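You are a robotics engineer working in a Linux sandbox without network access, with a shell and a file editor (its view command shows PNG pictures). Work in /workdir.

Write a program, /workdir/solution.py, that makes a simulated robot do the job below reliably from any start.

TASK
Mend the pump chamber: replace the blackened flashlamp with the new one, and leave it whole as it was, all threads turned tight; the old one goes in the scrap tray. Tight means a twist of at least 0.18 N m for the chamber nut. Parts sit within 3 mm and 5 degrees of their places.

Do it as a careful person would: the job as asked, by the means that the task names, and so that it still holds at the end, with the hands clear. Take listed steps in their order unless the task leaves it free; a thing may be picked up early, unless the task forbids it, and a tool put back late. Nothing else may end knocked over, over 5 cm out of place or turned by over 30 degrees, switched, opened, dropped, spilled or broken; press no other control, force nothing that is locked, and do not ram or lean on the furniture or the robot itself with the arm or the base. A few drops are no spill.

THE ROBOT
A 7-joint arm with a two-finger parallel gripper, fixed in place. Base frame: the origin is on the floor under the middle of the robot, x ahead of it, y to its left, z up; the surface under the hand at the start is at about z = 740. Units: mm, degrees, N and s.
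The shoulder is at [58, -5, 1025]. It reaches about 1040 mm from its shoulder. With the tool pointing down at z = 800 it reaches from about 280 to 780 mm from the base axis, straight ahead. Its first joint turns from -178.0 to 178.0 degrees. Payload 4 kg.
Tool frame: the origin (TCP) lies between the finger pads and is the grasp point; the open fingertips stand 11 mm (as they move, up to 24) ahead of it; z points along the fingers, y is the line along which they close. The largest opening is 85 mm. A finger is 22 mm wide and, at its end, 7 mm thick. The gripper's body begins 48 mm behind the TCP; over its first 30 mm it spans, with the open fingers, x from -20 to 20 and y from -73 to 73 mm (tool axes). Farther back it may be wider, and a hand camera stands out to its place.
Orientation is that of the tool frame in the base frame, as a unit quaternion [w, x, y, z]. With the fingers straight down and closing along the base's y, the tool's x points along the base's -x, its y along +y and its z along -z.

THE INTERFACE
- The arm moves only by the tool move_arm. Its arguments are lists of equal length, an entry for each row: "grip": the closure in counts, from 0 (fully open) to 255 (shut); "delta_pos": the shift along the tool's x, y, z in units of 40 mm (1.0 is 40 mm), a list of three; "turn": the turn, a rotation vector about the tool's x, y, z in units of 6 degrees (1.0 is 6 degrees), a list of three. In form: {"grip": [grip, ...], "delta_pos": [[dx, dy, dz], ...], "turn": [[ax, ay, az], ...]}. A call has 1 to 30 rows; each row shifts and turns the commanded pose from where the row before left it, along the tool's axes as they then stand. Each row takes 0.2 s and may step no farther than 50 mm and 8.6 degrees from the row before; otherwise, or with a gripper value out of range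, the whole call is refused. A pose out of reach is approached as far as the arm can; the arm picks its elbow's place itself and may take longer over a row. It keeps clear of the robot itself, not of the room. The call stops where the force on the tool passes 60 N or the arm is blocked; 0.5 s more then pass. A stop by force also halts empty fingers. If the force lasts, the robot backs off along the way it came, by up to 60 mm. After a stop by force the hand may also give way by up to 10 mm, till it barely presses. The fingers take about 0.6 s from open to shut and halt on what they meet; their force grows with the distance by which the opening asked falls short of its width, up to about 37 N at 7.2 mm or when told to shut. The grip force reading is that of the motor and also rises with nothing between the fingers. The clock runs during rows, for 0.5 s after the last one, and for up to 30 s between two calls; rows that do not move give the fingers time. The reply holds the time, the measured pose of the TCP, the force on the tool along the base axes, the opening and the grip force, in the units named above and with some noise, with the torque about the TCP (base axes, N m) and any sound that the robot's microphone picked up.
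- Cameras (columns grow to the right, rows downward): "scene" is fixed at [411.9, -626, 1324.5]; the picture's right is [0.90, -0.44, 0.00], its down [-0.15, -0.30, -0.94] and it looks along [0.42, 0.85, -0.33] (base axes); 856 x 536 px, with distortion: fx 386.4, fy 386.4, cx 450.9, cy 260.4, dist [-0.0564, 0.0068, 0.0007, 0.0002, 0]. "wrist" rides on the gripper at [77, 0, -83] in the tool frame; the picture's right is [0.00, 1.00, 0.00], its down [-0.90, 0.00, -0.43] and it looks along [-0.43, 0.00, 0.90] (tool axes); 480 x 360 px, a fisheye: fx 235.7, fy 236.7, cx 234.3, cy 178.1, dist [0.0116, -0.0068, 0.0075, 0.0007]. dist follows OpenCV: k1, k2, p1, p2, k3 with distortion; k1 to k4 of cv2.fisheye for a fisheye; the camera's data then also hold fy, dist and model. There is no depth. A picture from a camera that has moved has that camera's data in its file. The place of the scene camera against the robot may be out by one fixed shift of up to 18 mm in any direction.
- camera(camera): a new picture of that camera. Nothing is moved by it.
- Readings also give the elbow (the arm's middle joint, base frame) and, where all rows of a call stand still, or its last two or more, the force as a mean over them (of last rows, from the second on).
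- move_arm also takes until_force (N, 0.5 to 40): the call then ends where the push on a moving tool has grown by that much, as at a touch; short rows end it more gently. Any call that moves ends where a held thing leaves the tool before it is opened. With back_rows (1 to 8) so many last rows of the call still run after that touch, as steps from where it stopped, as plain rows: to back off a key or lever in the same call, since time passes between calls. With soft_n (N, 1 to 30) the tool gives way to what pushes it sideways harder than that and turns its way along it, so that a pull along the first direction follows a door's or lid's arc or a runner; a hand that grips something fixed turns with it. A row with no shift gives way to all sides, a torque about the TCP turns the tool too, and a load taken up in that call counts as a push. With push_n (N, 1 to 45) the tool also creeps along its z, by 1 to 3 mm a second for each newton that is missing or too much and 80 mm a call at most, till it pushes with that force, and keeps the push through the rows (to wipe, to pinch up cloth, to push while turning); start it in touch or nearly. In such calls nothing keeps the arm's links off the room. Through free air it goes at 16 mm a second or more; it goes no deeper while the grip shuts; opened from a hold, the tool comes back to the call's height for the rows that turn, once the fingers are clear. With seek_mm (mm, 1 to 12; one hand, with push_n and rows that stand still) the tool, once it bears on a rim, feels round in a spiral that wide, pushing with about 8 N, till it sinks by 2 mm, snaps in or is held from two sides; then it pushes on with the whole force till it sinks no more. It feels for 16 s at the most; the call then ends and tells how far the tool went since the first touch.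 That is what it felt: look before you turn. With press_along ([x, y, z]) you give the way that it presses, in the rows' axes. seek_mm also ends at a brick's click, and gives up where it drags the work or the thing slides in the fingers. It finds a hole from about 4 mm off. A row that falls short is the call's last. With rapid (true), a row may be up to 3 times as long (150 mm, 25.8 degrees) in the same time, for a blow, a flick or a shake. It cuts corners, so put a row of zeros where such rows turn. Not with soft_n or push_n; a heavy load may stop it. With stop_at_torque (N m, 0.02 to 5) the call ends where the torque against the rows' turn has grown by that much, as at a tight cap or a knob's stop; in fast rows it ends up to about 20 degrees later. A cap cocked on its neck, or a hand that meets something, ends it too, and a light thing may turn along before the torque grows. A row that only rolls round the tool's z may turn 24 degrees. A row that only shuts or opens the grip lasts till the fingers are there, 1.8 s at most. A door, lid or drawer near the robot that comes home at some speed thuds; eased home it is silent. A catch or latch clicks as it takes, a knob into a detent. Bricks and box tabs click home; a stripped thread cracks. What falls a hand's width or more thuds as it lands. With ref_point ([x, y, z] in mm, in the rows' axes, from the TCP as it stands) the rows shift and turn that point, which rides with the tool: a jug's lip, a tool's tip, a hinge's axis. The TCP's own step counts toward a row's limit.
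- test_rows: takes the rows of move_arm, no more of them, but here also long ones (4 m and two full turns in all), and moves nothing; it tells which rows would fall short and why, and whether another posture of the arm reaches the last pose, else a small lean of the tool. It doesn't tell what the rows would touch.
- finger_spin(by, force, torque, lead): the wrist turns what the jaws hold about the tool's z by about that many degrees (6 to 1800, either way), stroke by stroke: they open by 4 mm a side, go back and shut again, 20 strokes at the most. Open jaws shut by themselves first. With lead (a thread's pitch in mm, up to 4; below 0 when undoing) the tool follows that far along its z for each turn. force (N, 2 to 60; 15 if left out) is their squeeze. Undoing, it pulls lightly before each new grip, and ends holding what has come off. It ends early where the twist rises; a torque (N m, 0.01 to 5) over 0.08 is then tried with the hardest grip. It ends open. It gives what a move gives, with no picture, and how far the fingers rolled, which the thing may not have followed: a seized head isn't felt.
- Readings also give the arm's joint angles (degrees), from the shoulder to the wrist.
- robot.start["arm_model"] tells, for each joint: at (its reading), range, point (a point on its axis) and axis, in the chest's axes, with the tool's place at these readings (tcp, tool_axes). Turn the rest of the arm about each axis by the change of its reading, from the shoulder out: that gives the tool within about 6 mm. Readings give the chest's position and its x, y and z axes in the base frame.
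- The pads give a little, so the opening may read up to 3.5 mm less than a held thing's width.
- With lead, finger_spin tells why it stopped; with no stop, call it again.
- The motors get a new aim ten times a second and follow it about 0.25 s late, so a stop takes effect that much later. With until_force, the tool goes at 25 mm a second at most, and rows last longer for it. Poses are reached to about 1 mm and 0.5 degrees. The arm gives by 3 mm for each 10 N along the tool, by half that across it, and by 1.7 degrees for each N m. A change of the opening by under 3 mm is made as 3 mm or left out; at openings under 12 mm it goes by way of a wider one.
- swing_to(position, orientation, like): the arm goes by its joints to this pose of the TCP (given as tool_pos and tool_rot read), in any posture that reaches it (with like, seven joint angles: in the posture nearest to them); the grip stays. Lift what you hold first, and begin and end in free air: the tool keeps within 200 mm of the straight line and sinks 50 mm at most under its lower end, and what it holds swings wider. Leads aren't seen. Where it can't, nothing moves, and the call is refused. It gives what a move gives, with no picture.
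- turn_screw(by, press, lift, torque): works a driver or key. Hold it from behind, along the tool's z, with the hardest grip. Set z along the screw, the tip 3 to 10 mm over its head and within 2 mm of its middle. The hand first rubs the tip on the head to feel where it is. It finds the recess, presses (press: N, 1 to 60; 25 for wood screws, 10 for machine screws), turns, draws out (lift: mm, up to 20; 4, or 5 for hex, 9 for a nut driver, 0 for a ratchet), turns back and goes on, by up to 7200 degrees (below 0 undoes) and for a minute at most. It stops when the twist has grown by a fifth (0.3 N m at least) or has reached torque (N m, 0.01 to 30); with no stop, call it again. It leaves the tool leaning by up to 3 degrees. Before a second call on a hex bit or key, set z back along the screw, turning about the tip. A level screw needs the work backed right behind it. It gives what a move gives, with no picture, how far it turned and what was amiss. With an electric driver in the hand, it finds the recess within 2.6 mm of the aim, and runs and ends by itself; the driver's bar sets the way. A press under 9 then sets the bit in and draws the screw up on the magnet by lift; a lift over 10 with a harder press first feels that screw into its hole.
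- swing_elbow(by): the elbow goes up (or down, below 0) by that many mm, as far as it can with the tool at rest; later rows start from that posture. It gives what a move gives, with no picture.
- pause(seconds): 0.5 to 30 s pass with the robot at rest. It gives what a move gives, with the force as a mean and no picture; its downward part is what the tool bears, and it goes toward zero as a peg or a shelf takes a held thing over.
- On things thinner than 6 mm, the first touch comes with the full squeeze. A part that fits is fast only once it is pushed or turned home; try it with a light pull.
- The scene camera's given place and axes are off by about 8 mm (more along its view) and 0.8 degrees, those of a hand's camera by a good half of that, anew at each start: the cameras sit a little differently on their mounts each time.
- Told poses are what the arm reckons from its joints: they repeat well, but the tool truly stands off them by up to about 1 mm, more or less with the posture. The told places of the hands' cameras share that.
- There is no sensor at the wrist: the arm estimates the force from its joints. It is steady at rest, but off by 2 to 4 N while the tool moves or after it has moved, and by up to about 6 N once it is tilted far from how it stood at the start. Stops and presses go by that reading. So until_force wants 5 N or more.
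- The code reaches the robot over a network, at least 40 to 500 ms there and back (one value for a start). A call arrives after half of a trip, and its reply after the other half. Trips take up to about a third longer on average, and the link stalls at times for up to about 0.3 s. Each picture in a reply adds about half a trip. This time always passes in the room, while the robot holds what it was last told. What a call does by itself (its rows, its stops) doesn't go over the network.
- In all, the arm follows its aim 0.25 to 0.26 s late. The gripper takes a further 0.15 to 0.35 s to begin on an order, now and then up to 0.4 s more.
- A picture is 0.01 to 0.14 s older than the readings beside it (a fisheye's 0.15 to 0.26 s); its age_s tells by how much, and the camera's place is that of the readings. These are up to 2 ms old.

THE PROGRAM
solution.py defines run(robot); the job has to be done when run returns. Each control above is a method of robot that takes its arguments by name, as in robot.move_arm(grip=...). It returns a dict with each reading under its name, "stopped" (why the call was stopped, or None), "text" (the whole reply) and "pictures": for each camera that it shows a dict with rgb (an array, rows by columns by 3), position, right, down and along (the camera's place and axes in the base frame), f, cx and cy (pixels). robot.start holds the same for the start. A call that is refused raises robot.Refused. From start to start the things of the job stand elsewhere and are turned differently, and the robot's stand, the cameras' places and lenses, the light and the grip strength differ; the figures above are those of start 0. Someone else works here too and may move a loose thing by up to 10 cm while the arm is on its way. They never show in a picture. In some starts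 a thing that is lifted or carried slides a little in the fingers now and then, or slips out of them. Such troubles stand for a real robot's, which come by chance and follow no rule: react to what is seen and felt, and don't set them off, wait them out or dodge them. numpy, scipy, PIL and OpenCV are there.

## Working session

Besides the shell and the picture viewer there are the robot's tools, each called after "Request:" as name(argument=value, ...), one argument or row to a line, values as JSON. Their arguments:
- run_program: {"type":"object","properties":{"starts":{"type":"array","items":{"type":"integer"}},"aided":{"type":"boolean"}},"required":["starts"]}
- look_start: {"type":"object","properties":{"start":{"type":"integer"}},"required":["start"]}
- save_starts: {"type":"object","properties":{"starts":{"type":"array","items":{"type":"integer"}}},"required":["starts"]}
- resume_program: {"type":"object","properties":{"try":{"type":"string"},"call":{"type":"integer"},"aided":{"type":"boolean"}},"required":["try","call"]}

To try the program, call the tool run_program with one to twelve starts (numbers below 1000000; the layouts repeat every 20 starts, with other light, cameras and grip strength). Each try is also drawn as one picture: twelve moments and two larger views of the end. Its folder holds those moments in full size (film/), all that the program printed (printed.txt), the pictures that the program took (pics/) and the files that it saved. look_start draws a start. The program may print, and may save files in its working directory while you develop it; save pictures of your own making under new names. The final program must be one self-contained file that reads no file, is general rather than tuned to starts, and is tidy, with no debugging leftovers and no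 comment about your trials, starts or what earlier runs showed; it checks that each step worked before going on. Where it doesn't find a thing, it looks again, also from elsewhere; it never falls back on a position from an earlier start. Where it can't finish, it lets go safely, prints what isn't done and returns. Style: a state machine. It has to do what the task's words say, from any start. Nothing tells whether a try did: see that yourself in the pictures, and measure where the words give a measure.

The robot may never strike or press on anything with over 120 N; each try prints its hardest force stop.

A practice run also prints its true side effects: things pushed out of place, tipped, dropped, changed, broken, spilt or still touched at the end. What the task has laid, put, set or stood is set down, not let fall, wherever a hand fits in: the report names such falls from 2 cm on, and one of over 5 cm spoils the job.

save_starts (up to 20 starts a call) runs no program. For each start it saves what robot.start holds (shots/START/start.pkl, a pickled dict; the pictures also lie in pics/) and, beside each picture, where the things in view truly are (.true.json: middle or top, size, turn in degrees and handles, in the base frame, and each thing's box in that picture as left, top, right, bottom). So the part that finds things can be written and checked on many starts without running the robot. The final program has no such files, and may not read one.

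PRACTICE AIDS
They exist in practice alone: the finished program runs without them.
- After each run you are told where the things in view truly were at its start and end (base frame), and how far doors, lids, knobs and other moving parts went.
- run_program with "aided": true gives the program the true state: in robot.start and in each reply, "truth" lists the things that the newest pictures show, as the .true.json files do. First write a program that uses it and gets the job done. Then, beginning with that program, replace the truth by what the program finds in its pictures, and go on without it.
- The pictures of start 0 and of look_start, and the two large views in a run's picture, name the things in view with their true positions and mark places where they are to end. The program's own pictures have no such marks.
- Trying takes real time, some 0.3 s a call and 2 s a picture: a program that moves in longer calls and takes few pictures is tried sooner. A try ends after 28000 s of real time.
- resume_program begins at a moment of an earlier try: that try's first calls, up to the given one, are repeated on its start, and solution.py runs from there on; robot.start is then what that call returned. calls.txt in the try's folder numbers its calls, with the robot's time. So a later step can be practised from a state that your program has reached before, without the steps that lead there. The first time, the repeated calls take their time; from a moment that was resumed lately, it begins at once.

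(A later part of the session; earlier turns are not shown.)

```bash
cd /workdir && ls && ls src dev runs && wc -l src/*.py && cat src/vis.py
```

```text
dev
pics
runs
shots
solution.py
src
start0
v
dev:
cal.pkl
data.py
e1.py
e10.py
e11.py
e12.py
e2.py
e3.py
e4.py
e5.py
e6.py
e7.py
e8.py
e9.py
lib0.py
mont.py
t1.py
t2.py
t3.py
t4.py
t5.py
t6.py
t7.py
v1.py
v2.py
v3.py
x1.py
x2.py

runs:
002_start0
003_start0
004_start0
005_start0
006_start0
007_start0
008_start0
009_start0
010_start0
011_start0
012_start0
013_start0
014_start0
015_start0
016_start0
017_start0
018_start0
019_start1
019_start10
019_start11
019_start13
019_start2
019_start3
019_start4
019_start5
019_start6
019_start7
019_start8
019_start9
020_start12
020_start14
020_start15
020_start16
021_start15
022_start0
022_start1
022_start15
022_start16
022_start2
022_start3
022_start4
022_start5

src:
ctl.py
dev.py
twist.py
vis.py
  590 src/ctl.py
   48 src/dev.py
   14 src/twist.py
  368 src/vis.py
 1020 total
"""Replace the blackened flashlamp of a pump chamber.

The hand camera is calibrated on the chamber's cover. Each part is found by its colours, measured
by its edges, watched while it is carried, and lowered till it touches. Units: mm, degrees, N.
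"""
import math
from dataclasses import dataclass
from enum import Enum
from functools import partial
from typing import Callable

import cv2
import numpy as np
from numpy.linalg import inv, norm
from scipy.ndimage import gaussian_filter1d
from scipy.optimize import least_squares
from scipy.spatial.transform import Rotation

# ---------------------------------------------------------------------------------- geometry

UP = np.array([0.0, 0.0, 1.0])


def frame(position=(0, 0, 0), yaw=0.0, pitch=0.0, roll=0.0):
    """A pose as a 4 x 4 matrix."""
    pose = np.eye(4)
    pose[:3, :3] = Rotation.from_euler("ZYX", [yaw, pitch, roll], degrees=True).as_matrix()
    pose[:3, 3] = position
    return pose


def apply(pose, points):
    return np.asarray(points, float) @ pose[:3, :3].T + pose[:3, 3]


def place_of(pose):
    return pose[:3, 3].copy()


def yaw_of(pose):
    return math.degrees(math.atan2(pose[1, 0], pose[0, 0]))


def at_height(position, height):
    return np.array([position[0], position[1], height])


def nearest(angle, to, period=360):
    """The angle, give or take whole periods, that is nearest to another."""
    return to + (angle - to + period / 2) % period - period / 2


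def grid(half_length, half_width, step):
    """Points in the plane z = 0, with x along the columns and y along the rows."""
    x, y = (step * np.arange(-math.ceil(half / step), math.ceil(half / step) + 1) for half in (half_length, half_width))
    return np.stack([*np.meshgrid(x, y), np.zeros((len(y), len(x)))], axis=-1)


def fingertip(gap):
    """How far the fingertips stand ahead of the TCP."""
    return float(np.interp(gap, [26, 34, 50, 70, 85], [24, 23.3, 21, 16.5, 11]))


# ---------------------------------------------------------------------------------- pictures

class View:
    """A picture of the hand camera, with the pose and the opening of the hand that took it."""

    def __init__(self, picture, tool, gap, mount, gain):
        self.rgb = (picture["rgb"] * gain).astype(np.float32)
        self.focal = np.array([picture["f"], picture["fy"]])
        self.centre = np.array([picture["cx"], picture["cy"]])
        self.dist = np.asarray(picture["dist"], float)
        self.told = np.eye(4)
        self.told[:3] = np.column_stack([picture[key] for key in ("right", "down", "along", "position")])
        self.tool, self.gap = tool, gap
        self.camera = self.told @ mount

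    @property
    def eye(self):
        return self.camera[:3, 3]

    def project(self, points):
        local = (points - self.eye) @ self.camera[:3, :3]
        off_axis = np.maximum(np.hypot(local[..., 0], local[..., 1]), 1e-9)
        angle = np.arctan2(off_axis, local[..., 2])
        radius = angle * np.polyval([*self.dist[::-1], 1.0], angle ** 2)
        return local[..., :2] * (radius / off_axis)[..., None] * self.focal + self.centre

    def shows(self, points):
        """Which points are inside the picture and not behind the gripper."""
        pixels = self.project(points)
        inside = ((pixels > 4) & (pixels < np.array(self.rgb.shape[1::-1]) - 5)).all(-1)
        inside &= norm((pixels - self.centre) / self.focal, axis=-1) < 1.05
        local, eye = apply(inv(self.tool), points), apply(inv(self.tool), self.eye)
        ray = (local - eye) / np.maximum(eye[0] - local[..., :1], 1e-6)
        front, back = eye + ray * (eye[0] - 12), eye + ray * (eye[0] - np.maximum(local[..., :1], -12))
        beside = np.maximum(abs(front[..., 1]), abs(back[..., 1])) > self.gap / 2 - 1.5
        finger = (front[..., 2] < fingertip(self.gap) + 4) & (abs(front[..., 1]) < self.gap / 2 + 16)
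        hidden = beside & (finger | (front[..., 2] < -12)) | (front[..., 2] < -41)
        return inside & ~(hidden & (local[..., 0] < 12))

    def sample(self, pixels):
        columns, rows = np.moveaxis(pixels.astype(np.float32), -1, 0)
        return cv2.remap(self.rgb, columns, rows, cv2.INTER_LINEAR, borderMode=cv2.BORDER_REPLICATE)

    def colours(self, points):
        """Masks of the named colours at a grid of points. The bench counts as neutral grey."""
        red, green, blue = np.moveaxis(self.sample(self.project(points)), -1, 0)
        light = (red + green + blue) / 3
        tint = (blue - red) / (light + 10)
        redness, yellowness = (red - green) / (red + 10), (green - blue) / (red + 10)
        brass = (yellowness > 0.17) & (yellowness > redness)
        masks = {
            "bench": (tint > -0.17) & (tint < 0.07) & (abs(redness) < 0.1) & (light > 70),
            "pale": (tint > 0.09) & (light > 60),
            "dark": light < 100,
            "red": (redness > 0.3) & (yellowness < 0.05),
            "orange": (redness > 0.25) & (yellowness > 0.02) & (redness > yellowness),
            "yellow": (yellowness > 0.3) & (redness < 0.2),
            "brass": brass,
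            "brass or glare": brass | (light > 190),
            "brass or dark": brass | (light < 120),
        }
        seen = self.shows(points)
        return {name: mask & seen for name, mask in masks.items()}


# ---------------------------------------------------------------------------------- edges

# The mix of red, green and blue that is higher on the inner side of an edge.
REDDER, BLUER, DARKER, ANY = np.array([[1.0, -1, 0], [-1, 0, 1], [-1, 0, 0], [0, 0, 0]])


def edge(points, tangents, inward, contrast):
    """Edge samples as rows: place, direction, the way to the inner side, and contrast."""
    return np.hstack(np.broadcast_arrays(points, tangents, inward, contrast))


def line(start, end, inward, contrast, step):
    start, span = np.array(start, float), np.subtract(end, start)
    tangent = span / norm(span)
    places = np.linspace(1.5, norm(span) - 1.5, int(norm(span) / step))
    return edge(start + places[:, None] * tangent, tangent, np.array(inward, float), contrast)


def ring(radius, height, contrast, count):
    angles = np.linspace(0, 2 * math.pi, count, endpoint=False)
    spokes = np.column_stack([np.cos(angles), np.sin(angles), 0 * angles])
    return edge(radius * spokes + height * UP, np.cross(UP, spokes), -spokes, contrast)


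def rectangle(length, width, height, contrast):
    """The two ends, then the two long sides."""
    x, y = length / 2, width / 2
    ends = [line((s * x, -y, height), (s * x, y, height), (-s, 0, 0), contrast, 1.5) for s in (1, -1)]
    return ends + [line((-x, s * y, height), (x, s * y, height), (0, -s, 0), contrast, 3.0) for s in (1, -1)]


def facing(sides, eye, towards):
    """Those sides of a block whose walls face the eye, or those whose walls don't."""
    return [side for side in sides if ((eye - side[0, :3]) @ side[0, 6:9] < 0) == towards]


def cover_outline(eye):
    return rectangle(89.9, 21.9, 17.5, -REDDER) + facing(rectangle(187.6, 49.6, 17.5, REDDER), eye, False)


def nut_outline(eye):
    return [ring(12.7, 7, ANY, 48), ring(3.1, 7, DARKER, 16)]


def reflector_outline(eye):
    """An upturned channel: at its near end the underside of the roof stands out."""
    contrast = BLUER - 0.4 * DARKER
    near = rectangle(80.6, 24, 11, contrast)[:2] + rectangle(80.6, 35.6, -15, contrast)[2:]
    return facing(rectangle(80.6, 35.4, 14.2, contrast), eye, False) + facing(near, eye, True)


def tray_outline(eye):
    return facing(rectangle(165, 90, 11, -BLUER), eye, False)


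def lamp_outline(glass, eye):
    """The red cap is at +x."""
    axis = np.array([1.0, 0.0, 0.0])
    bearing, distance = math.atan2(eye[2], eye[1]), max(math.hypot(eye[1], eye[2]), 7.0)

    def spokes(angles):
        return np.stack([0 * angles, np.cos(bearing + angles), np.sin(bearing + angles)], axis=-1)

    def arc(x, radius, inward, contrast, behind=False):
        rim = spokes(math.pi * behind + np.linspace(-0.9, 0.9, 9))
        return edge(x * axis + radius * rim, np.cross(axis, rim), inward * axis, contrast)

    edges = [arc(60.5, 5.9, -1, REDDER, eye[0] > 61), arc(42.1, 6 if eye[0] > 42 else 4.8, 1, REDDER),
             arc(-60.5, 5.8, 1, BLUER)]
    for start, end, radius, contrast, step in (42, 60.5, 5.8, REDDER, 2), (-42, 42, 4.35, glass, 4):
        for spoke in spokes(math.acos(radius / distance) * np.array([1, -1])):
            edges.append(line(start * axis + radius * spoke, end * axis + radius * spoke, -spoke, contrast, step))
    return edges


@dataclass
class Matches:
    """Edge points of a model and the steps found for them in a picture."""
    view: View
    points: np.ndarray
    pixels: np.ndarray
    normals: np.ndarray
    shares: np.ndarray  # of the visible outline, in which each edge counts alike

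    def misfit(self, pose):
        return ((self.view.project(apply(pose, self.points)) - self.pixels) * self.normals).sum(1)

    def confirmed(self, pose):
        return self.shares[abs(self.misfit(pose)) < 1.0].sum()


def match_edges(view, pose, outline, reach):
    """Search across each visible edge sample, so many pixels either way, for its step."""
    edges = outline(apply(inv(pose), view.eye))
    points, tangents, inward, contrast = np.hsplit(np.vstack(edges), 4)
    pixels = view.project(apply(pose, points))
    along = view.project(apply(pose, points + 0.1 * tangents)) - pixels
    along /= norm(along, axis=1, keepdims=True) + 1e-12
    normals = along[:, ::-1] * [1, -1]
    normals[((view.project(apply(pose, points + 0.1 * inward)) - pixels) * normals).sum(1) < 0] *= -1

    shifts = np.arange(-reach - 3, reach + 3.1, 0.5)
    across = pixels[:, None] + shifts[:, None] * normals[:, None]
    profile = sum(view.sample(across + k * along[:, None]) for k in (-1, 0, 1)) / 3
    slope = 2 * gaussian_filter1d(profile, 1.6, axis=1, order=1)
    strength = np.where(contrast.any(1)[:, None], np.einsum("nsc,nc->ns", slope, contrast), norm(slope, axis=2) / 2)
    left, middle, right, shifts = strength[:, :-2], strength[:, 1:-1], strength[:, 2:], shifts[1:-1]
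    peaks = (middle > left) & (middle >= right) & (abs(shifts) <= reach) & (middle > 2.5)
    best = np.argmax(peaks * np.sqrt(abs(middle)) * np.exp(-0.7 * (shifts / reach) ** 2), axis=1)
    left, middle, right, found = (values[np.arange(len(best)), best] for values in (left, middle, right, peaks))
    shift = shifts[best] + 0.25 * (right - left) / np.maximum(2 * middle - left - right, 1e-6)

    seen = view.shows(apply(pose, points))
    owner = np.repeat(np.arange(len(edges)), [len(samples) for samples in edges])
    shares = seen / np.maximum(np.bincount(owner, seen), 8)[owner]
    shares /= max(shares.sum(), 1.9)
    found &= seen
    return Matches(view, points[found], (pixels + shift[:, None] * normals)[found], normals[found], shares[found])


def fit_pose(views, outline, pose, doubt, reaches=(8, 4, 2.5, 2.5)):
    """Refine a pose, given the doubt in its own x, y, z, yaw, pitch and roll.

    Gives the pose and the share of the outline that the pictures confirm.
    """
    doubt = np.array(doubt, float)
    free = np.flatnonzero(doubt)

    def moved(values):
        step = np.zeros(6)
        step[free] = values
        return pose @ frame(step[:3], *step[3:])

    def errors(values, matches):
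        trial = moved(values)
        return np.concatenate([found.misfit(trial) for found in matches] + [values / doubt[free]])

    values, matches = np.zeros(len(free)), []
    for reach in reaches:
        matches = [match_edges(view, moved(values), outline, reach) for view in views]
        values = least_squares(errors, values, args=(matches,), loss="cauchy", f_scale=reach / 5, max_nfev=15).x
    return moved(values), np.mean([found.confirmed(moved(values)) for found in matches])


# ---------------------------------------------------------------------------------- parts

@dataclass
class Patch:
    """An area of a part's plan, and the share of it that has a colour (or, if negative, lacks it)."""
    colour: str
    share: float
    area: Callable

    def agreement(self, share):
        return np.minimum(share / self.share if self.share > 0 else (share - 1) / self.share, 1.0)


def box(length, width, x_middle=0.0):
    return lambda x, y: (abs(x - x_middle) <= length / 2) & (abs(y) <= width / 2)


def border(length, width, breadth):
    return lambda x, y: box(length + 2 * breadth, width + 2 * breadth)(x, y) & ~box(length, width)(x, y)


def annulus(inner, outer):
    return lambda x, y: (np.hypot(x, y) >= inner) & (np.hypot(x, y) <= outer)


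@dataclass
class Kind:
    """How a kind of part looks and is held. Its origin is its middle, its x its length."""
    size: tuple
    outline: Callable
    patches: tuple
    levels: tuple           # heights at which its plan shows these colours
    period: int             # the turn after which it looks the same; 0 if it is round
    thickness: float = 0.0  # between the fingers
    opening: float = 0.0    # of the fingers as they come down round it
    depth: float = 0.0      # of its middle under the TCP

    def plan(self, view, points):
        """For each patch, where its colour is seen at all of the part's levels above these points."""
        layers = [view.colours(points + level * UP) for level in self.levels]
        return [np.all([layer[patch.colour] for layer in layers], axis=0) for patch in self.patches]

    def likeness(self, view, pose):
        """How well the visible share of the part at this pose has the part's colours, from 0 to 1."""
        local = grid(self.size[0] / 2, self.size[1] / 2, 1.5)
        points = apply(pose, local)
        seen = np.all([view.shows(points + level * UP) for level in self.levels], axis=0)
        areas = [seen & patch.area(local[..., 0], local[..., 1]) for patch in self.patches]
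        return min((patch.agreement(mask[area].mean()) for patch, mask, area
                    in zip(self.patches, self.plan(view, points), areas) if patch.share > 0 and area.any()), default=0)

    def candidates(self, view, middle, radius, step=1.5):
        """Level poses round a point at which the picture has the part's colours, the best first."""
        points = grid(radius + self.size[0] / 2, radius + self.size[0] / 2, step) + middle
        masks = [mask.astype(np.float32) for mask in self.plan(view, points)]
        reach = math.hypot(*self.size[:2]) / 2 + 10
        best, best_yaw = np.zeros(points.shape[:2]), np.zeros(points.shape[:2])
        for yaw in range(0, max(self.period, 1), 4):
            x, y, _ = np.moveaxis(apply(frame(yaw=-yaw), grid(reach, reach, step)), -1, 0)
            score = 1.0
            for patch, mask in zip(self.patches, masks):
                kernel = patch.area(x, y).astype(np.float32)
                score = score * patch.agreement(cv2.filter2D(mask, -1, kernel / kernel.sum()))
            best_yaw[score > best] = yaw
            best = np.maximum(best, score)
        best[norm(points - middle, axis=-1) > radius] = 0
        for _ in range(6):
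            peak = np.unravel_index(np.argmax(best), best.shape)
            if best[peak] < 0.3:
                return
            yield frame(points[peak], best_yaw[peak]), best[peak]
            best[norm(points - points[peak], axis=-1) < 20] = 0

    def measure(self, view, pose, reaches=(8, 4, 2.5, 2.5)):
        """The pose of the part lying level near this pose, and how sure that is, from 0 to 1."""
        pose, confirmed = fit_pose([view], self.outline, pose, (5, 5, 0, 5 * bool(self.period), 0, 0), reaches)
        return pose, min(confirmed, self.likeness(view, pose))


def lamp_kind(glass, contrast):
    patches = (Patch("red", 1, box(15, 8, 52)), Patch(glass, 1, box(80, 5)), Patch(glass, -1, border(130, 17, 5)))
    return Kind((122, 12, 12), partial(lamp_outline, contrast), patches, (0,), 360, 9.5, 26, 19.5)


NEW_LAMP = lamp_kind("pale", BLUER)
OLD_LAMP = lamp_kind("dark", DARKER)
NUT = Kind((26, 26, 14), nut_outline,
           (Patch("brass or glare", 1, annulus(5, 11.5)), Patch("brass or dark", 0.5, annulus(0, 2.3)),
            Patch("brass", -1, annulus(14.5, 19))),
           (7,), 0, 26, 45, 19)
REFLECTOR = Kind((81, 36, 30), reflector_outline, (Patch("pale", 1, box(78, 33)), Patch("pale", -1, border(84, 39, 5))),
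                 (15, 0), 180, 36, 55, 17)
COVER = Kind((188, 50, 35), cover_outline, (Patch("yellow", 0.45, box(88, 20)), Patch("orange", 1, border(94, 26, 10))),
             (17.5,), 180, 50, 70, 20)
TRAY = Kind((165, 90, 22), tray_outline, (Patch("yellow", 0.9, box(160, 85)), Patch("yellow", -1, border(170, 95, 6))),
            (11, 0), 180)
```

```bash
cd /workdir && sed -n 1,420p src/ctl.py
```

```text
@dataclass(eq=False)
class Part:
    name: str
    kind: Kind
    pose: np.ndarray         # where it was last seen
    seat: np.ndarray = None  # where it goes in the chamber
    seated: bool = False
    fallen: bool = False     # it may lie at any height and slant


# ---------------------------------------------------------------------------------- the arm

class Setback(Exception):
    """A step failed, but another go may mend it."""


class Stuck(Exception):
    """The job can't go on."""


class Arm:
    """Moves the tool, pointing down. Its heading is the bearing of its x, where the camera is."""

    SHUT = 255

    def __init__(self, robot):
        self.robot = robot
        self.mount, self.gain = np.eye(4), np.ones(3)  # the camera's corrections: pose and white balance
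        self.grip = 0
        self.read(robot.start)
        self.rebase()

    def read(self, reply):
        self.reply, self.gap = reply, reply["finger_gap"]
        self.tool = frame(reply["tool_pos"])
        self.tool[:3, :3] = Rotation.from_quat(np.roll(reply["tool_rot"], -1)).as_matrix()
        return reply["stopped"] or ""

    def rebase(self):
        """Take the measured pose for the commanded one. The heading counts turns as the wrist does."""
        self.aim = self.tool.copy()
        heading, pitch, roll = Rotation.from_matrix(self.tool[:3, :3]).as_euler("ZYX", degrees=True)
        wrist = self.reply["joint angles"][-1] + math.degrees(math.atan2(self.tool[1, 3], self.tool[0, 3]))
        self.angles = np.array([nearest(heading, wrist), pitch, nearest(roll, 180)])

    @property
    def position(self):
        return place_of(self.aim)

    @property
    def heading(self):
        return self.angles[0]

    def send(self, rows, **guard):
        for first in range(0, len(rows), 30):
            batch = np.array(rows[first:first + 30])
            stop = self.read(self.robot.move_arm(grip=[self.grip] * len(batch), delta_pos=(batch[:, :3] / 40).tolist(),
                                                 turn=(batch[:, 3:] / 6).tolist(), **guard))
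            if stop:
                self.rebase()
                return stop
        return ""

    def move(self, position, angles=None, step=30.0, **guard):
        """Go in a straight line, so many mm a row. Gives the reason if it was stopped."""
        angles = self.angles if angles is None else np.array(angles, float)
        count = max(1, math.ceil(norm(position - self.position) / step), math.ceil(norm(angles - self.angles) / 7))
        rows, aim = [], self.aim
        for share in np.arange(1, count + 1) / count:
            goal = frame(self.position + share * (position - self.position), *self.angles + share * (angles - self.angles))
            change, aim = inv(aim) @ goal, goal
            rows.append(np.r_[change[:3, 3], Rotation.from_matrix(change[:3, :3]).as_rotvec(degrees=True)])
        stop = self.send(rows + [np.zeros(6)] * 2, **guard)
        if stop:
            return stop
        error = inv(aim) @ self.tool
        if norm(error[:3, 3]) > 6:
            self.rebase()
            return "the pose is out of reach"
        # Rows are relative, so the reckoned aim is drawn a little towards each measured pose.
        self.aim = aim @ frame(0.25 * error[:3, 3], *0.25 * Rotation.from_matrix(error[:3, :3]).as_euler("ZYX", degrees=True))
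        self.angles = angles
        return ""

    def go(self, position, angles=None, step=30.0, **guard):
        """A move that has to arrive."""
        stop = self.move(position, angles, step, **guard)
        if stop:
            raise Setback(stop)

    def touch(self, position, step=1.0):
        """Creep towards a position. Tells whether something was in the way."""
        return bool(self.move(position, step=step, until_force=6))

    def rest(self, rows=3):
        self.send([np.zeros(6)] * rows)

    def set_gap(self, gap):
        self.grip = round(self.SHUT * (1 - gap / 85))
        self.rest()

    def spin(self, **settings):
        stop = self.read(self.robot.finger_spin(**settings))
        self.grip = self.SHUT if self.reply["grasp_force"] > 8 else round(self.SHUT * (1 - min(self.gap, 85) / 85))
        self.rebase()
        return stop, abs(float(self.reply.get("fingers rolled", 0)))

    def view(self, reply):
        return View(reply["pictures"]["wrist"], self.tool, self.gap, self.mount, self.gain)

    def look(self):
        return self.view(self.robot.camera(camera="wrist"))


def upright(heading):
    return heading, 0.0, 180.0


# ---------------------------------------------------------------------------------- handling

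CLEARANCE = 88     # over the bench, of the fingertips or of what they carry
SURE = 0.72        # the least sureness for a part on the bench
FAIRLY_SURE = 0.35  # the same against the chamber's own colours
NUDGES = ((0, 0), (0, 0), (0.8, 0), (-0.8, 0), (0, 0.8), (0, -0.8), (1.6, 0), (-1.6, 0))


class Handler:
    """Finds, picks up and puts down parts round the chamber."""

    def __init__(self, robot):
        self.arm = Arm(robot)
        self.chamber = frame(at_height(self.arm.position, 740), -90)  # on the bench, with x along the chamber
        self.parts = []
        self.held, self.hold = None, None  # the part in the fingers, and its pose in the tool's frame

    @property
    def bench(self):
        return self.chamber[2, 3]

    @property
    def lengthwise(self):
        """The nearer heading along the chamber."""
        return nearest(yaw_of(self.chamber), math.copysign(90, self.arm.heading), 180)

    @property
    def crosswise(self):
        return nearest(yaw_of(self.chamber) + 90, 0, 180)

    @property
    def clear_height(self):
        hanging = self.hold[2, 3] + self.held.kind.size[2] / 2 if self.held else 0
        return self.bench + CLEARANCE + max(hanging, fingertip(0))

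    def rise(self):
        if self.arm.position[2] < self.clear_height - 2:
            self.arm.go(at_height(self.arm.position, self.clear_height), step=10)

    def travel(self, position, heading):
        """Go over a position, high enough to pass over the chamber."""
        self.rise()
        self.arm.go(at_height(position, max(position[2], self.clear_height)), upright(heading), 18 if self.held else 35)

    def look_at(self, place, heading, height):
        """A picture with a place in the middle of what the fingers leave free."""
        back = 77 - 0.18 * (height + 83)
        self.travel(apply(frame(at_height(place, self.bench + height), heading), (-back, 0, 0)), heading)
        return self.arm.look()

    def look_round(self, place):
        """Pictures to search in, each with the middle and the radius of its field."""
        yield self.look_at(place, self.lengthwise, 150), place, 170
        for offset in 0, 200, -200:
            middle = apply(self.chamber, (offset, 0, 0))
            yield self.look_at(middle, self.crosswise, 250), middle, 300
        yield self.look_at(place, -self.lengthwise, 200), place, 220

    def spot(self, part, view, middle, radius):
        """The pose at which a picture shows the part best, if it does."""
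        kind, best, best_merit = part.kind, None, 0.55
        twins = [place_of(other.pose) for other in self.parts if other.kind is kind and other is not part]
        for guess, colour_score in kind.candidates(view, at_height(middle, self.bench + kind.size[2] / 2), radius):
            pose, sureness = kind.measure(view, guess)
            distinct = all(norm((place_of(pose) - twin)[:2]) > 20 for twin in twins)
            if distinct and sureness > SURE and sureness * colour_score > best_merit:
                best, best_merit = pose, sureness * colour_score
        return best

    def find(self, part):
        if not self.held:
            self.rise()
            self.arm.set_gap(85)
        for view, middle, radius in self.look_round(place_of(part.pose)):
            pose = self.spot(part, view, middle, radius)
            if pose is not None:
                part.pose = frame(place_of(pose), nearest(yaw_of(pose), yaw_of(part.pose), part.kind.period or 360))
                part.seated = part.fallen = False
                return
        raise Stuck(f"the {part.name} is nowhere to be seen")

    def sees(self, part, view):
        """Whether a picture shows the part about where it was. A loose part's pose is brought up to date."""
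        pose, sureness = part.kind.measure(view, part.pose)
        shift = norm(place_of(pose) - place_of(part.pose))
        if part.seated:
            return sureness > FAIRLY_SURE and shift < 3
        if sureness > SURE and shift < 6:
            part.pose = pose
            return True
        return False

    def parking_spot(self, part, later=()):
        """A free place on the bench that leaves room for the parts that are to be put down later."""
        step, margin = 2, 28
        local = grid(210, 136, step)
        points = apply(self.chamber, local)
        view = self.look_at(place_of(self.chamber), self.crosswise, 250)
        free = cv2.medianBlur(view.colours(points)["bench"].astype(np.uint8), 3)
        in_reach = abs(norm(points[..., :2], axis=-1) - 535) < 215
        for other in sorted([part, *later], key=lambda each: -each.kind.size[0]):
            length, width, height = other.kind.size
            room = np.ones(((width + 2 * margin) // step, (length + 2 * margin) // step), np.uint8)
            fits = (cv2.erode(free, room) > 0) & in_reach & box(420 - length, 272 - width)(local[..., 0], local[..., 1])
            if not fits.any():
                continue
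            x, y, _ = local[fits][np.argmin(norm(points[fits] - place_of(other.seat), axis=-1))]
            if other is part:
                return frame(apply(self.chamber, (x, y, height / 2)), yaw_of(part.seat))
            free[box(length, width)(local[..., 0] - x, local[..., 1] - y)] = 0
        raise Stuck(f"the bench has no room for the {part.name}")

    def grasp_heading(self, part):
        """Along the part, with the wrist near mid-range and the camera off the back of the bench."""
        if not part.kind.period:
            return self.lengthwise
        heading = nearest(yaw_of(part.pose), -10, 180)
        camera = apply(frame(place_of(part.pose), heading), (77, 0, 0))
        return heading - math.copysign(180, heading) if camera[0] > self.chamber[0, 3] + 150 else heading

    def approach(self, part):
        """Bring the open fingers round a part, making sure on the way that it is still there."""
        arm, kind = self.arm, part.kind
        for _ in range(3):
            self.travel(place_of(part.pose), self.grasp_heading(part))
            arm.set_gap(kind.opening)
            if self.sees(part, arm.look()):
                break
            self.find(part)
        else:
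            raise Setback("it can't be made out from close by")
        angles = upright(nearest(yaw_of(part.pose), arm.heading, 180) if kind.period else arm.heading)
        arm.go(at_height(place_of(part.pose), arm.position[2]), angles)
        arm.go(place_of(part.pose) + kind.depth * UP, step=3, until_force=8)
        if not self.sees(part, arm.look()):
            raise Setback("it is no longer between the fingers")

    def take_hold(self, part):
        """Note that the fingers have shut on a part. They centre it and square it up."""
        if abs(self.arm.gap - part.kind.thickness) > 3.5:
            raise Setback("the fingers did not shut on it")
        if not part.seated:
            self.sees(part, self.arm.look())
        x, _, z = place_of(inv(self.arm.tool) @ part.pose)
        backwards = part.kind.period and part.pose[:3, 0] @ self.arm.tool[:3, 0] < 0
        self.held, self.hold = part, frame((x, 0, z), 180 * bool(backwards), roll=180)
        part.seated = False

    def check_hold(self):
        """Make sure that the part is still in the fingers, and see whether it has slid."""
        arm, kind = self.arm, self.held.kind
        if arm.gap < kind.thickness - 3.5:
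            raise Setback("it slipped out of the fingers")
        view, pose = arm.look(), arm.tool @ self.hold
        unmoved = match_edges(view, pose, kind.outline, 2.5).confirmed(pose)
        doubt = (4, 0, 4, 0, 3 * (kind.period == 180), 0)
        fits = [fit_pose([view], kind.outline, pose @ frame(slide), doubt)
                for slide in ((0, 0, 0), (0, 0, -4), (0, 0, -8), (5, 0, 0), (-5, 0, 0))]
        pose, confirmed = max(fits, key=lambda fit: fit[1])
        if confirmed > max(unmoved + 0.15, 0.45):
            self.hold = inv(arm.tool) @ pose

    def pick_up(self, part):
        self.approach(part)
        self.arm.set_gap(0)
        self.take_hold(part)
        self.arm.go(self.arm.position + 20 * UP, step=4, until_force=15)

    def tool_for(self, pose):
        """The tool's position and angles that bring the held part to a pose."""
        if not self.held.kind.period:
            pose = frame(place_of(pose), self.lengthwise)
        tool = pose @ inv(self.hold)
        heading, pitch, roll = Rotation.from_matrix(tool[:3, :3]).as_euler("ZYX", degrees=True)
        return place_of(tool), (heading, pitch, nearest(roll, 180))

    def lower(self, goal, nudges):
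        """Carry the held part over a pose and lower it. Tells whether it came to rest at that height."""
        arm = self.arm
        self.rise()
        self.check_hold()
        position, angles = self.tool_for(goal)
        self.travel(arm.position, angles[0])
        self.travel(position, angles[0])
        headroom = (self.held.kind.size[2] + 2) * UP
        for nudge in nudges:
            self.check_hold()
            position, angles = self.tool_for(goal @ frame((*nudge, 0)))
            if not arm.move(position + headroom, angles, step=3, until_force=8):
                arm.touch(position - 7 * UP, step=1.2)
            arm.rest()
            self.check_hold()
            if abs((arm.tool @ self.hold - goal)[2, 3]) < 2.2:
                return True
            arm.go(at_height(arm.position, max(arm.position[2], position[2] + headroom[2])), step=5)
        return False

    def let_go(self):
        """Open the fingers and withdraw them upwards."""
        part, self.held = self.held, None
        part.pose = self.arm.tool @ self.hold
        self.arm.set_gap(part.kind.thickness + 14)
        self.arm.go(self.arm.position + 25 * UP, step=6)
        self.travel(self.arm.position, self.arm.heading)

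    def recover(self):
        """After a setback: see what the fingers still have, and get clear."""
        arm, part = self.arm, self.held
        arm.rest(6)
        if part and arm.gap < part.kind.thickness - 3.5:
            part.pose, part.fallen, self.held = arm.tool @ self.hold, True, None
        elif not part and arm.grip == arm.SHUT and arm.gap > 3:
            arm.set_gap(min(arm.gap + 14, 85))
        arm.move(at_height(arm.position, max(arm.position[2], self.clear_height)), step=10)

    def transfer(self, part, destination=None):
        """Move a part to the pose that a function gives, or else into its seat, and see that it is there."""
        goal = None if destination else part.seat
        for _ in range(8):
            try:
                goal = destination() if goal is None else goal
                if not self.held:
                    self.pick_up(part)
                if self.lower(goal, NUDGES[:1] if destination else NUDGES):
                    self.let_go()
                    part.pose, part.seated = goal, not destination
                    if self.sees(part, self.arm.look()):
                        return
                    raise Setback("it doesn't lie where it was put")
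                if destination:
                    goal = None
                elif self.lower(self.parking_spot(part), NUDGES[:1]):
                    self.let_go()
                raise Setback("it would not go down into its place")
            except Setback as setback:
                print(f"Another go with the {part.name}: {setback}")
                self.recover()
        raise Stuck(f"the {part.name} could not be put in its place")


# ---------------------------------------------------------------------------------- the job

# Heights over the bench, and the studs' distance from the chamber's middle.
COVER_TOP, COVER_SEAT, REFLECTOR_SEAT, LAMP_SEAT, NUT_LOOSE, NUT_HOME, TRAY_FLOOR = 61, 43.5, 39, 40, 74, 68, 4
STUD = 81
PITCH = 1.0
TWIST = 0.3  # N m; tight is 0.18


class State(Enum):
    FIND_CHAMBER = "find the chamber"
    CALIBRATE = "measure the chamber"
    TAKE_STOCK = "find the new lamp and the scrap tray"
    REMOVE_NUTS = "take off the nuts"
    REMOVE_COVER = "take off the cover"
    REMOVE_REFLECTOR = "take out the reflector"
    SCRAP_OLD_LAMP = "lay the old lamp in the scrap tray"
    FIT_NEW_LAMP = "fit the new lamp"
    FIT_REFLECTOR = "put back the reflector"
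    FIT_COVER = "put back the cover"
    FIT_NUTS = "screw the nuts tight"
    INSPECT = "look the work over"
    DONE = "done"


class Job(Handler):
    """The state machine. Each state has a method of its name, which returns the next state."""

    def add_part(self, name, kind, place):
        seat = self.chamber @ frame(place)
        self.parts.append(Part(name, kind, seat, seat, seated=True))
        return self.parts[-1]

    def spot_cover(self, view, radius):
        """The cover on the chamber, as the camera sees it before it is calibrated."""
        guesses = COVER.candidates(view, at_height(view.eye, self.bench + COVER_SEAT), radius, step=3)
        fits = [fit_pose([view], cover_outline, guess, (15, 15, 15, 5, 0.5, 0.5), (16, 8, 4, 2.5)) for guess, _ in guesses]
        pose, confirmed = max(fits, key=lambda fit: fit[1], default=(None, 0))
        return pose if confirmed > 0.6 else None

    def feel_height(self, place, expected):
        """The height of what is at a place, by a touch with the shut fingers."""
        self.travel(at_height(place, expected + fingertip(0) + 25), self.lengthwise)
        self.arm.set_gap(0)
        touched = self.arm.touch(at_height(place, expected + fingertip(0) - 20), step=1.5)
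        self.arm.rest()
        height = self.arm.tool[2, 3] - fingertip(0)
        self.arm.go(self.arm.position + 25 * UP, step=10)
        if not touched:
            raise Stuck("the chamber was seen but can't be felt")
        return height

    def find_chamber(self):
        arm = self.arm
        lookouts = [(500, 0), (500, -250), (500, 250), (650, 0)]
        cover = self.spot_cover(arm.view(arm.robot.start), 500)
        while True:
            if cover is not None:
                self.chamber = frame(at_height(place_of(cover), self.bench), nearest(yaw_of(cover), -90, 180))
                cover = self.spot_cover(self.look_at(place_of(cover), self.lengthwise, 250), 200)
```

```bash
cd /workdir && sed -n '421,$p' src/ctl.py; cat src/dev.py
```

```text
            if cover is not None:
                break
            if not lookouts:
                raise Stuck("the pump chamber is nowhere to be seen")
            cover = self.spot_cover(self.look_at(lookouts.pop(0), arm.heading, 340), 500)
        top = self.feel_height(place_of(cover), cover[2, 3] + COVER_TOP - COVER_SEAT)
        self.chamber = frame(at_height(place_of(cover), top - COVER_TOP), nearest(yaw_of(cover), -90, 180))
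        return State.CALIBRATE

    def calibrate(self):
        """Look at the cover from three sides, then solve for the chamber's pose and the camera's mount."""
        arm, matches = self.arm, []
        arm.set_gap(85)
        for heading in self.lengthwise, self.crosswise, 2 * self.crosswise - self.lengthwise:
            for back, height in (25, 170), (30 * (heading == self.crosswise), 112):
                self.travel(apply(frame(place_of(self.chamber), heading), (-back, 0, height)), heading)
                view = arm.look()
                cover = self.spot_cover(view, 150)
                if cover is not None:
                    turn = frame(yaw=180 * (cover[:3, 0] @ self.chamber[:3, 0] < 0))
                    matches.append(match_edges(view, cover @ turn, cover_outline, 2))
        if len(matches) < 5:
            raise Stuck("the cover can't be made out from close by")

        def poses(values):
            return frame(values[:3], *values[3:6]), self.chamber @ frame((*values[6:8], 0), values[8])

        def errors(values):
            mount, chamber = poses(values)
            for found in matches:
                found.view.camera = found.view.told @ mount
            return np.concatenate([found.misfit(chamber @ frame(COVER_SEAT * UP)) for found in matches])

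        solution = least_squares(errors, least_squares(errors, np.zeros(9)).x, loss="cauchy", f_scale=0.5)
        if np.median(abs(solution.fun)) > 0.7:
            raise Stuck("the pictures of the cover don't agree")
        arm.mount, self.chamber = poses(solution.x)

        view, points = self.look_at(place_of(self.chamber), self.crosswise, 250), apply(self.chamber, grid(150, 140, 4))
        bench_colour = np.median(view.sample(view.project(points))[view.shows(points)], axis=0)
        arm.gain = bench_colour[1] / bench_colour
        return State.TAKE_STOCK

    def take_stock(self):
        self.nuts = [self.add_part("nut", NUT, (end, 0, NUT_LOOSE)) for end in (STUD, -STUD)]
        self.cover = self.add_part("cover", COVER, COVER_SEAT * UP)
        self.reflector = self.add_part("reflector", REFLECTOR, REFLECTOR_SEAT * UP)
        self.old_lamp = self.add_part("old lamp", OLD_LAMP, LAMP_SEAT * UP)
        self.new_lamp = Part("new lamp", NEW_LAMP, self.chamber)
        self.tray = Part("scrap tray", TRAY, self.chamber)
        self.find(self.new_lamp)
        self.find(self.tray)
        return State.REMOVE_NUTS

    def on_stud(self, nut, height):
        return frame(at_height(place_of(nut.seat), self.bench + height))

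    def unscrew(self, nut, height):
        """Turn a nut off its stud, from this height over the bench."""
        nut.pose = self.on_stud(nut, height)
        self.approach(nut)
        for _ in range(6):
            self.arm.go(place_of(nut.pose) + (NUT.depth + 0.5) * UP, upright(self.crosswise))
            stop, rolled = self.arm.spin(by=-1080, force=37, lead=-PITCH, torque=0.8)
            height = min(height + PITCH * rolled / 360, NUT_LOOSE)
            nut.pose = self.on_stud(nut, height)
            if "come off" in stop:
                nut.pose = self.arm.tool @ frame((NUT.depth + 1) * UP)
                self.take_hold(nut)
                return
        raise Stuck("a nut won't come off its stud")

    def screw_home(self, nut):
        """Turn a nut down from the tip of its stud till it is tight. Gives its height over the bench."""
        height = NUT_LOOSE
        self.approach(nut)
        for _ in range(6):
            self.arm.go(place_of(self.on_stud(nut, height + NUT.depth + 1)), upright(self.crosswise))
            stop, rolled = self.arm.spin(by=900, force=37, lead=PITCH, torque=TWIST)
            height = max(height - PITCH * rolled / 360, NUT_HOME + 1.5)
            if "torque asked for" in stop:
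                return self.feel_height(place_of(nut.seat), self.bench + NUT_HOME) - self.bench - NUT.size[2] / 2
        raise Stuck("a nut won't get tight")

    def remove_nuts(self):
        for index, nut in enumerate(self.nuts):
            later = [*self.nuts[index + 1:], self.cover, self.reflector]
            spots = [self.parking_spot(nut, later)]
            self.unscrew(nut, NUT_HOME)
            self.transfer(nut, lambda: spots.pop() if spots else self.parking_spot(nut, later))
        return State.REMOVE_COVER

    def remove_cover(self):
        self.transfer(self.cover, lambda: self.parking_spot(self.cover, [self.reflector]))
        return State.REMOVE_REFLECTOR

    def remove_reflector(self):
        self.transfer(self.reflector, lambda: self.parking_spot(self.reflector))
        view = self.look_at(place_of(self.chamber), self.crosswise, 150)
        contacts = [apply(self.chamber, grid(10, 9, 1) + (end, 0, LAMP_SEAT + 4)) for end in (55, -55)]
        ahead, behind = (view.colours(points)["red"].mean() for points in contacts)
        if abs(ahead - behind) < 0.3:
            raise Stuck("the red contact can't be told from the other")
        seat = self.chamber @ frame(LAMP_SEAT * UP, 0 if ahead > behind else 180)
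        self.old_lamp.pose = self.old_lamp.seat = self.new_lamp.seat = seat
        return State.SCRAP_OLD_LAMP

    def place_in_tray(self):
        for _ in range(3):
            before = place_of(self.tray.pose)
            self.find(self.tray)
            if norm(place_of(self.tray.pose) - before) < 30:
                break
        height = self.bench + TRAY_FLOOR + OLD_LAMP.size[2] / 2
        return frame(at_height(place_of(self.tray.pose), height), nearest(yaw_of(self.tray.pose), yaw_of(self.old_lamp.pose), 180))

    def scrap_old_lamp(self):
        self.transfer(self.old_lamp, self.place_in_tray)
        return State.FIT_NEW_LAMP

    def fit_new_lamp(self):
        self.transfer(self.new_lamp)
        return State.FIT_REFLECTOR

    def fit_reflector(self):
        self.transfer(self.reflector)
        return State.FIT_COVER

    def fit_cover(self):
        self.transfer(self.cover)
        return State.FIT_NUTS

    def fit_nuts(self):
        for nut in self.nuts:
            for _ in range(3):
                self.transfer(nut)
                height = self.screw_home(nut)
                if height < NUT_HOME + 1.5:
                    nut.pose = self.on_stud(nut, NUT_HOME)
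                    break
                print("Another go with the nut: it got tight before it was down")
                self.unscrew(nut, height)
            else:
                raise Stuck("a nut binds on its stud")
        return State.INSPECT

    def inspect(self):
        self.arm.set_gap(85)
        view = self.look_at(place_of(self.chamber), self.crosswise, 200)
        for part in self.cover, *self.nuts:
            if not self.sees(part, view):
                raise Stuck(f"the {part.name} doesn't show in its place")
        return State.DONE

    def give_up(self, state, reason):
        """Set down what the fingers hold, get clear, and tell what is left."""
        states = list(State)
        print(f"Stopped: {reason}. Not done: {'; '.join(each.value for each in states[states.index(state):-1])}.")
        self.recover()


def run(robot):
    job, state = Job(robot), State.FIND_CHAMBER
    try:
        while state is not State.DONE:
            state = getattr(job, state.name.lower())()
    except (Stuck, Setback, robot.Refused) as reason:
        job.give_up(state, reason)
    else:
        print("The new lamp is in, the chamber is shut and tight, and the old lamp is in the scrap tray.")


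# ================= development hooks (not part of the final program)
import pickle as _pk, time as _time, traceback as _tb, builtins as _b, sys as _sys
_LOG = open('log.txt', 'w'); _N = [0]; _J = [None]
def _log(*a):
    _b.print(f"{_J[0].arm.reply['t']:7.1f}" if _J[0] else '', *[np.round(x, 2).tolist() if isinstance(x, (np.ndarray, float)) else x for x in a], file=_LOG, flush=True)
def print(*a):
    _b.print(f"[{_J[0].arm.reply['t']:.0f}]", *a); _log('PRINT', *a)
_KEY = {'nut': 'nut', 'cover': 'chamber cover', 'reflector': 'refl', 'old lamp': 'black', 'new lamp': 'new', 'scrap tray': 'tray'}
def _true(view, part, pose):
    T = [t for t in getattr(view, 'truth', []) if _KEY[part.name] in t['name'] and 'centre' in t]
    if not T: return ''
    t = min(T, key=lambda t: norm(t['centre'] - place_of(pose)))
    return f"true-est {np.round(t['centre'] - place_of(pose), 1).tolist()} yaw {t['yaw']} tilt {t['tilt']}"
def _look(self):
    r = self.robot.camera(camera='wrist'); v = self.view(r); T = r.get('truth') or []; v.truth = T['things'] if isinstance(T, dict) else T
    _N[0] += 1; v.n = _N[0]; self.lastview = v; j = _J[0]
    d = dict(r['pictures']['wrist']); d['png'] = cv2.imencode('.png', d.pop('rgb'))[1]
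    d.update(tool=self.tool, gap=self.gap, mount=self.mount, gain=self.gain, truth=v.truth, chamber=j.chamber, hold=j.hold, held=j.held and j.held.name)
    _pk.dump(d, open(f'{v.n:03d}.pkl', 'wb')); return v
Arm.look = _look
def _wrap(cls, name, after):
    f = getattr(cls, name)
    def g(self, *a, **k):
        r = f(self, *a, **k); after(self, r, *a, **k); return r
    setattr(cls, name, g)
_wrap(Handler, '__init__', lambda s, r, *a: _J.__setitem__(0, s))
_sees = Handler.sees
def _sees2(s, part, view):
    p, q = part.kind.measure(view, part.pose); d = place_of(p) - place_of(part.pose); r = _sees(s, part, view)
    _log('sees', _sys._getframe(1).f_code.co_name, part.name, 'seated' if part.seated else 'loose', f'#{view.n}', bool(r), 'q', float(q), 'shift', d[:2], _true(view, part, part.pose)); return r
Handler.sees = _sees2
_wrap(Handler, 'check_hold', lambda s, r, *a: _log('hold', s.held.name, f'#{s.arm.lastview.n}', s.hold[[0, 2], 3], 'pitch', float(np.degrees(s.hold[2, 0])), 'z', float((s.arm.tool @ s.hold)[2, 3] - s.bench), r, _true(s.arm.lastview, s.held, s.arm.tool @ s.hold)))
_wrap(Handler, 'find', lambda s, r, p: _log('found', p.name, f'#{s.arm.lastview.n}', apply(inv(s.chamber), place_of(p.pose)), yaw_of(p.pose), _true(s.arm.lastview, p, p.pose)))
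_wrap(Handler, 'parking_spot', lambda s, r, p, *a: _log('park', p.name, apply(inv(s.chamber), place_of(r))))
_wrap(Handler, 'lower', lambda s, r, g, *a: _log('lower', s.held.name, r, 'dz', float((s.arm.tool @ s.hold - g)[2, 3])))
_wrap(Arm, 'spin', lambda s, r, **k: _log('spin', k['by'], r, place_of(s.tool), s.gap, s.reply['grasp_force']))
_wrap(Arm, 'touch', lambda s, r, p, **k: _log('touch', r, place_of(s.tool) - p, s.reply['ft_force']))
_wrap(Arm, 'read', lambda s, r, reply: [_log('SOUND', k, reply[k]) for k in reply if 'sound' in k or 'hear' in k] + [_log('STOP', r) for _ in [0] if r and 'as much as' not in r])
_wrap(Job, 'feel_height', lambda s, r, *a: _log('felt', float(r), float(r - s.bench)))
for _s in State:
    if _s is not State.DONE: _wrap(Job, _s.name.lower(), lambda s, r: _log('STATE ->', r.name))
_wrap(Job, 'calibrate', lambda s, r: _log('cal', place_of(s.arm.mount), place_of(s.chamber), yaw_of(s.chamber), s.arm.gain))
_run = run
def run(robot):
    try: _run(robot)
    except Exception: print(_tb.format_exc())
```

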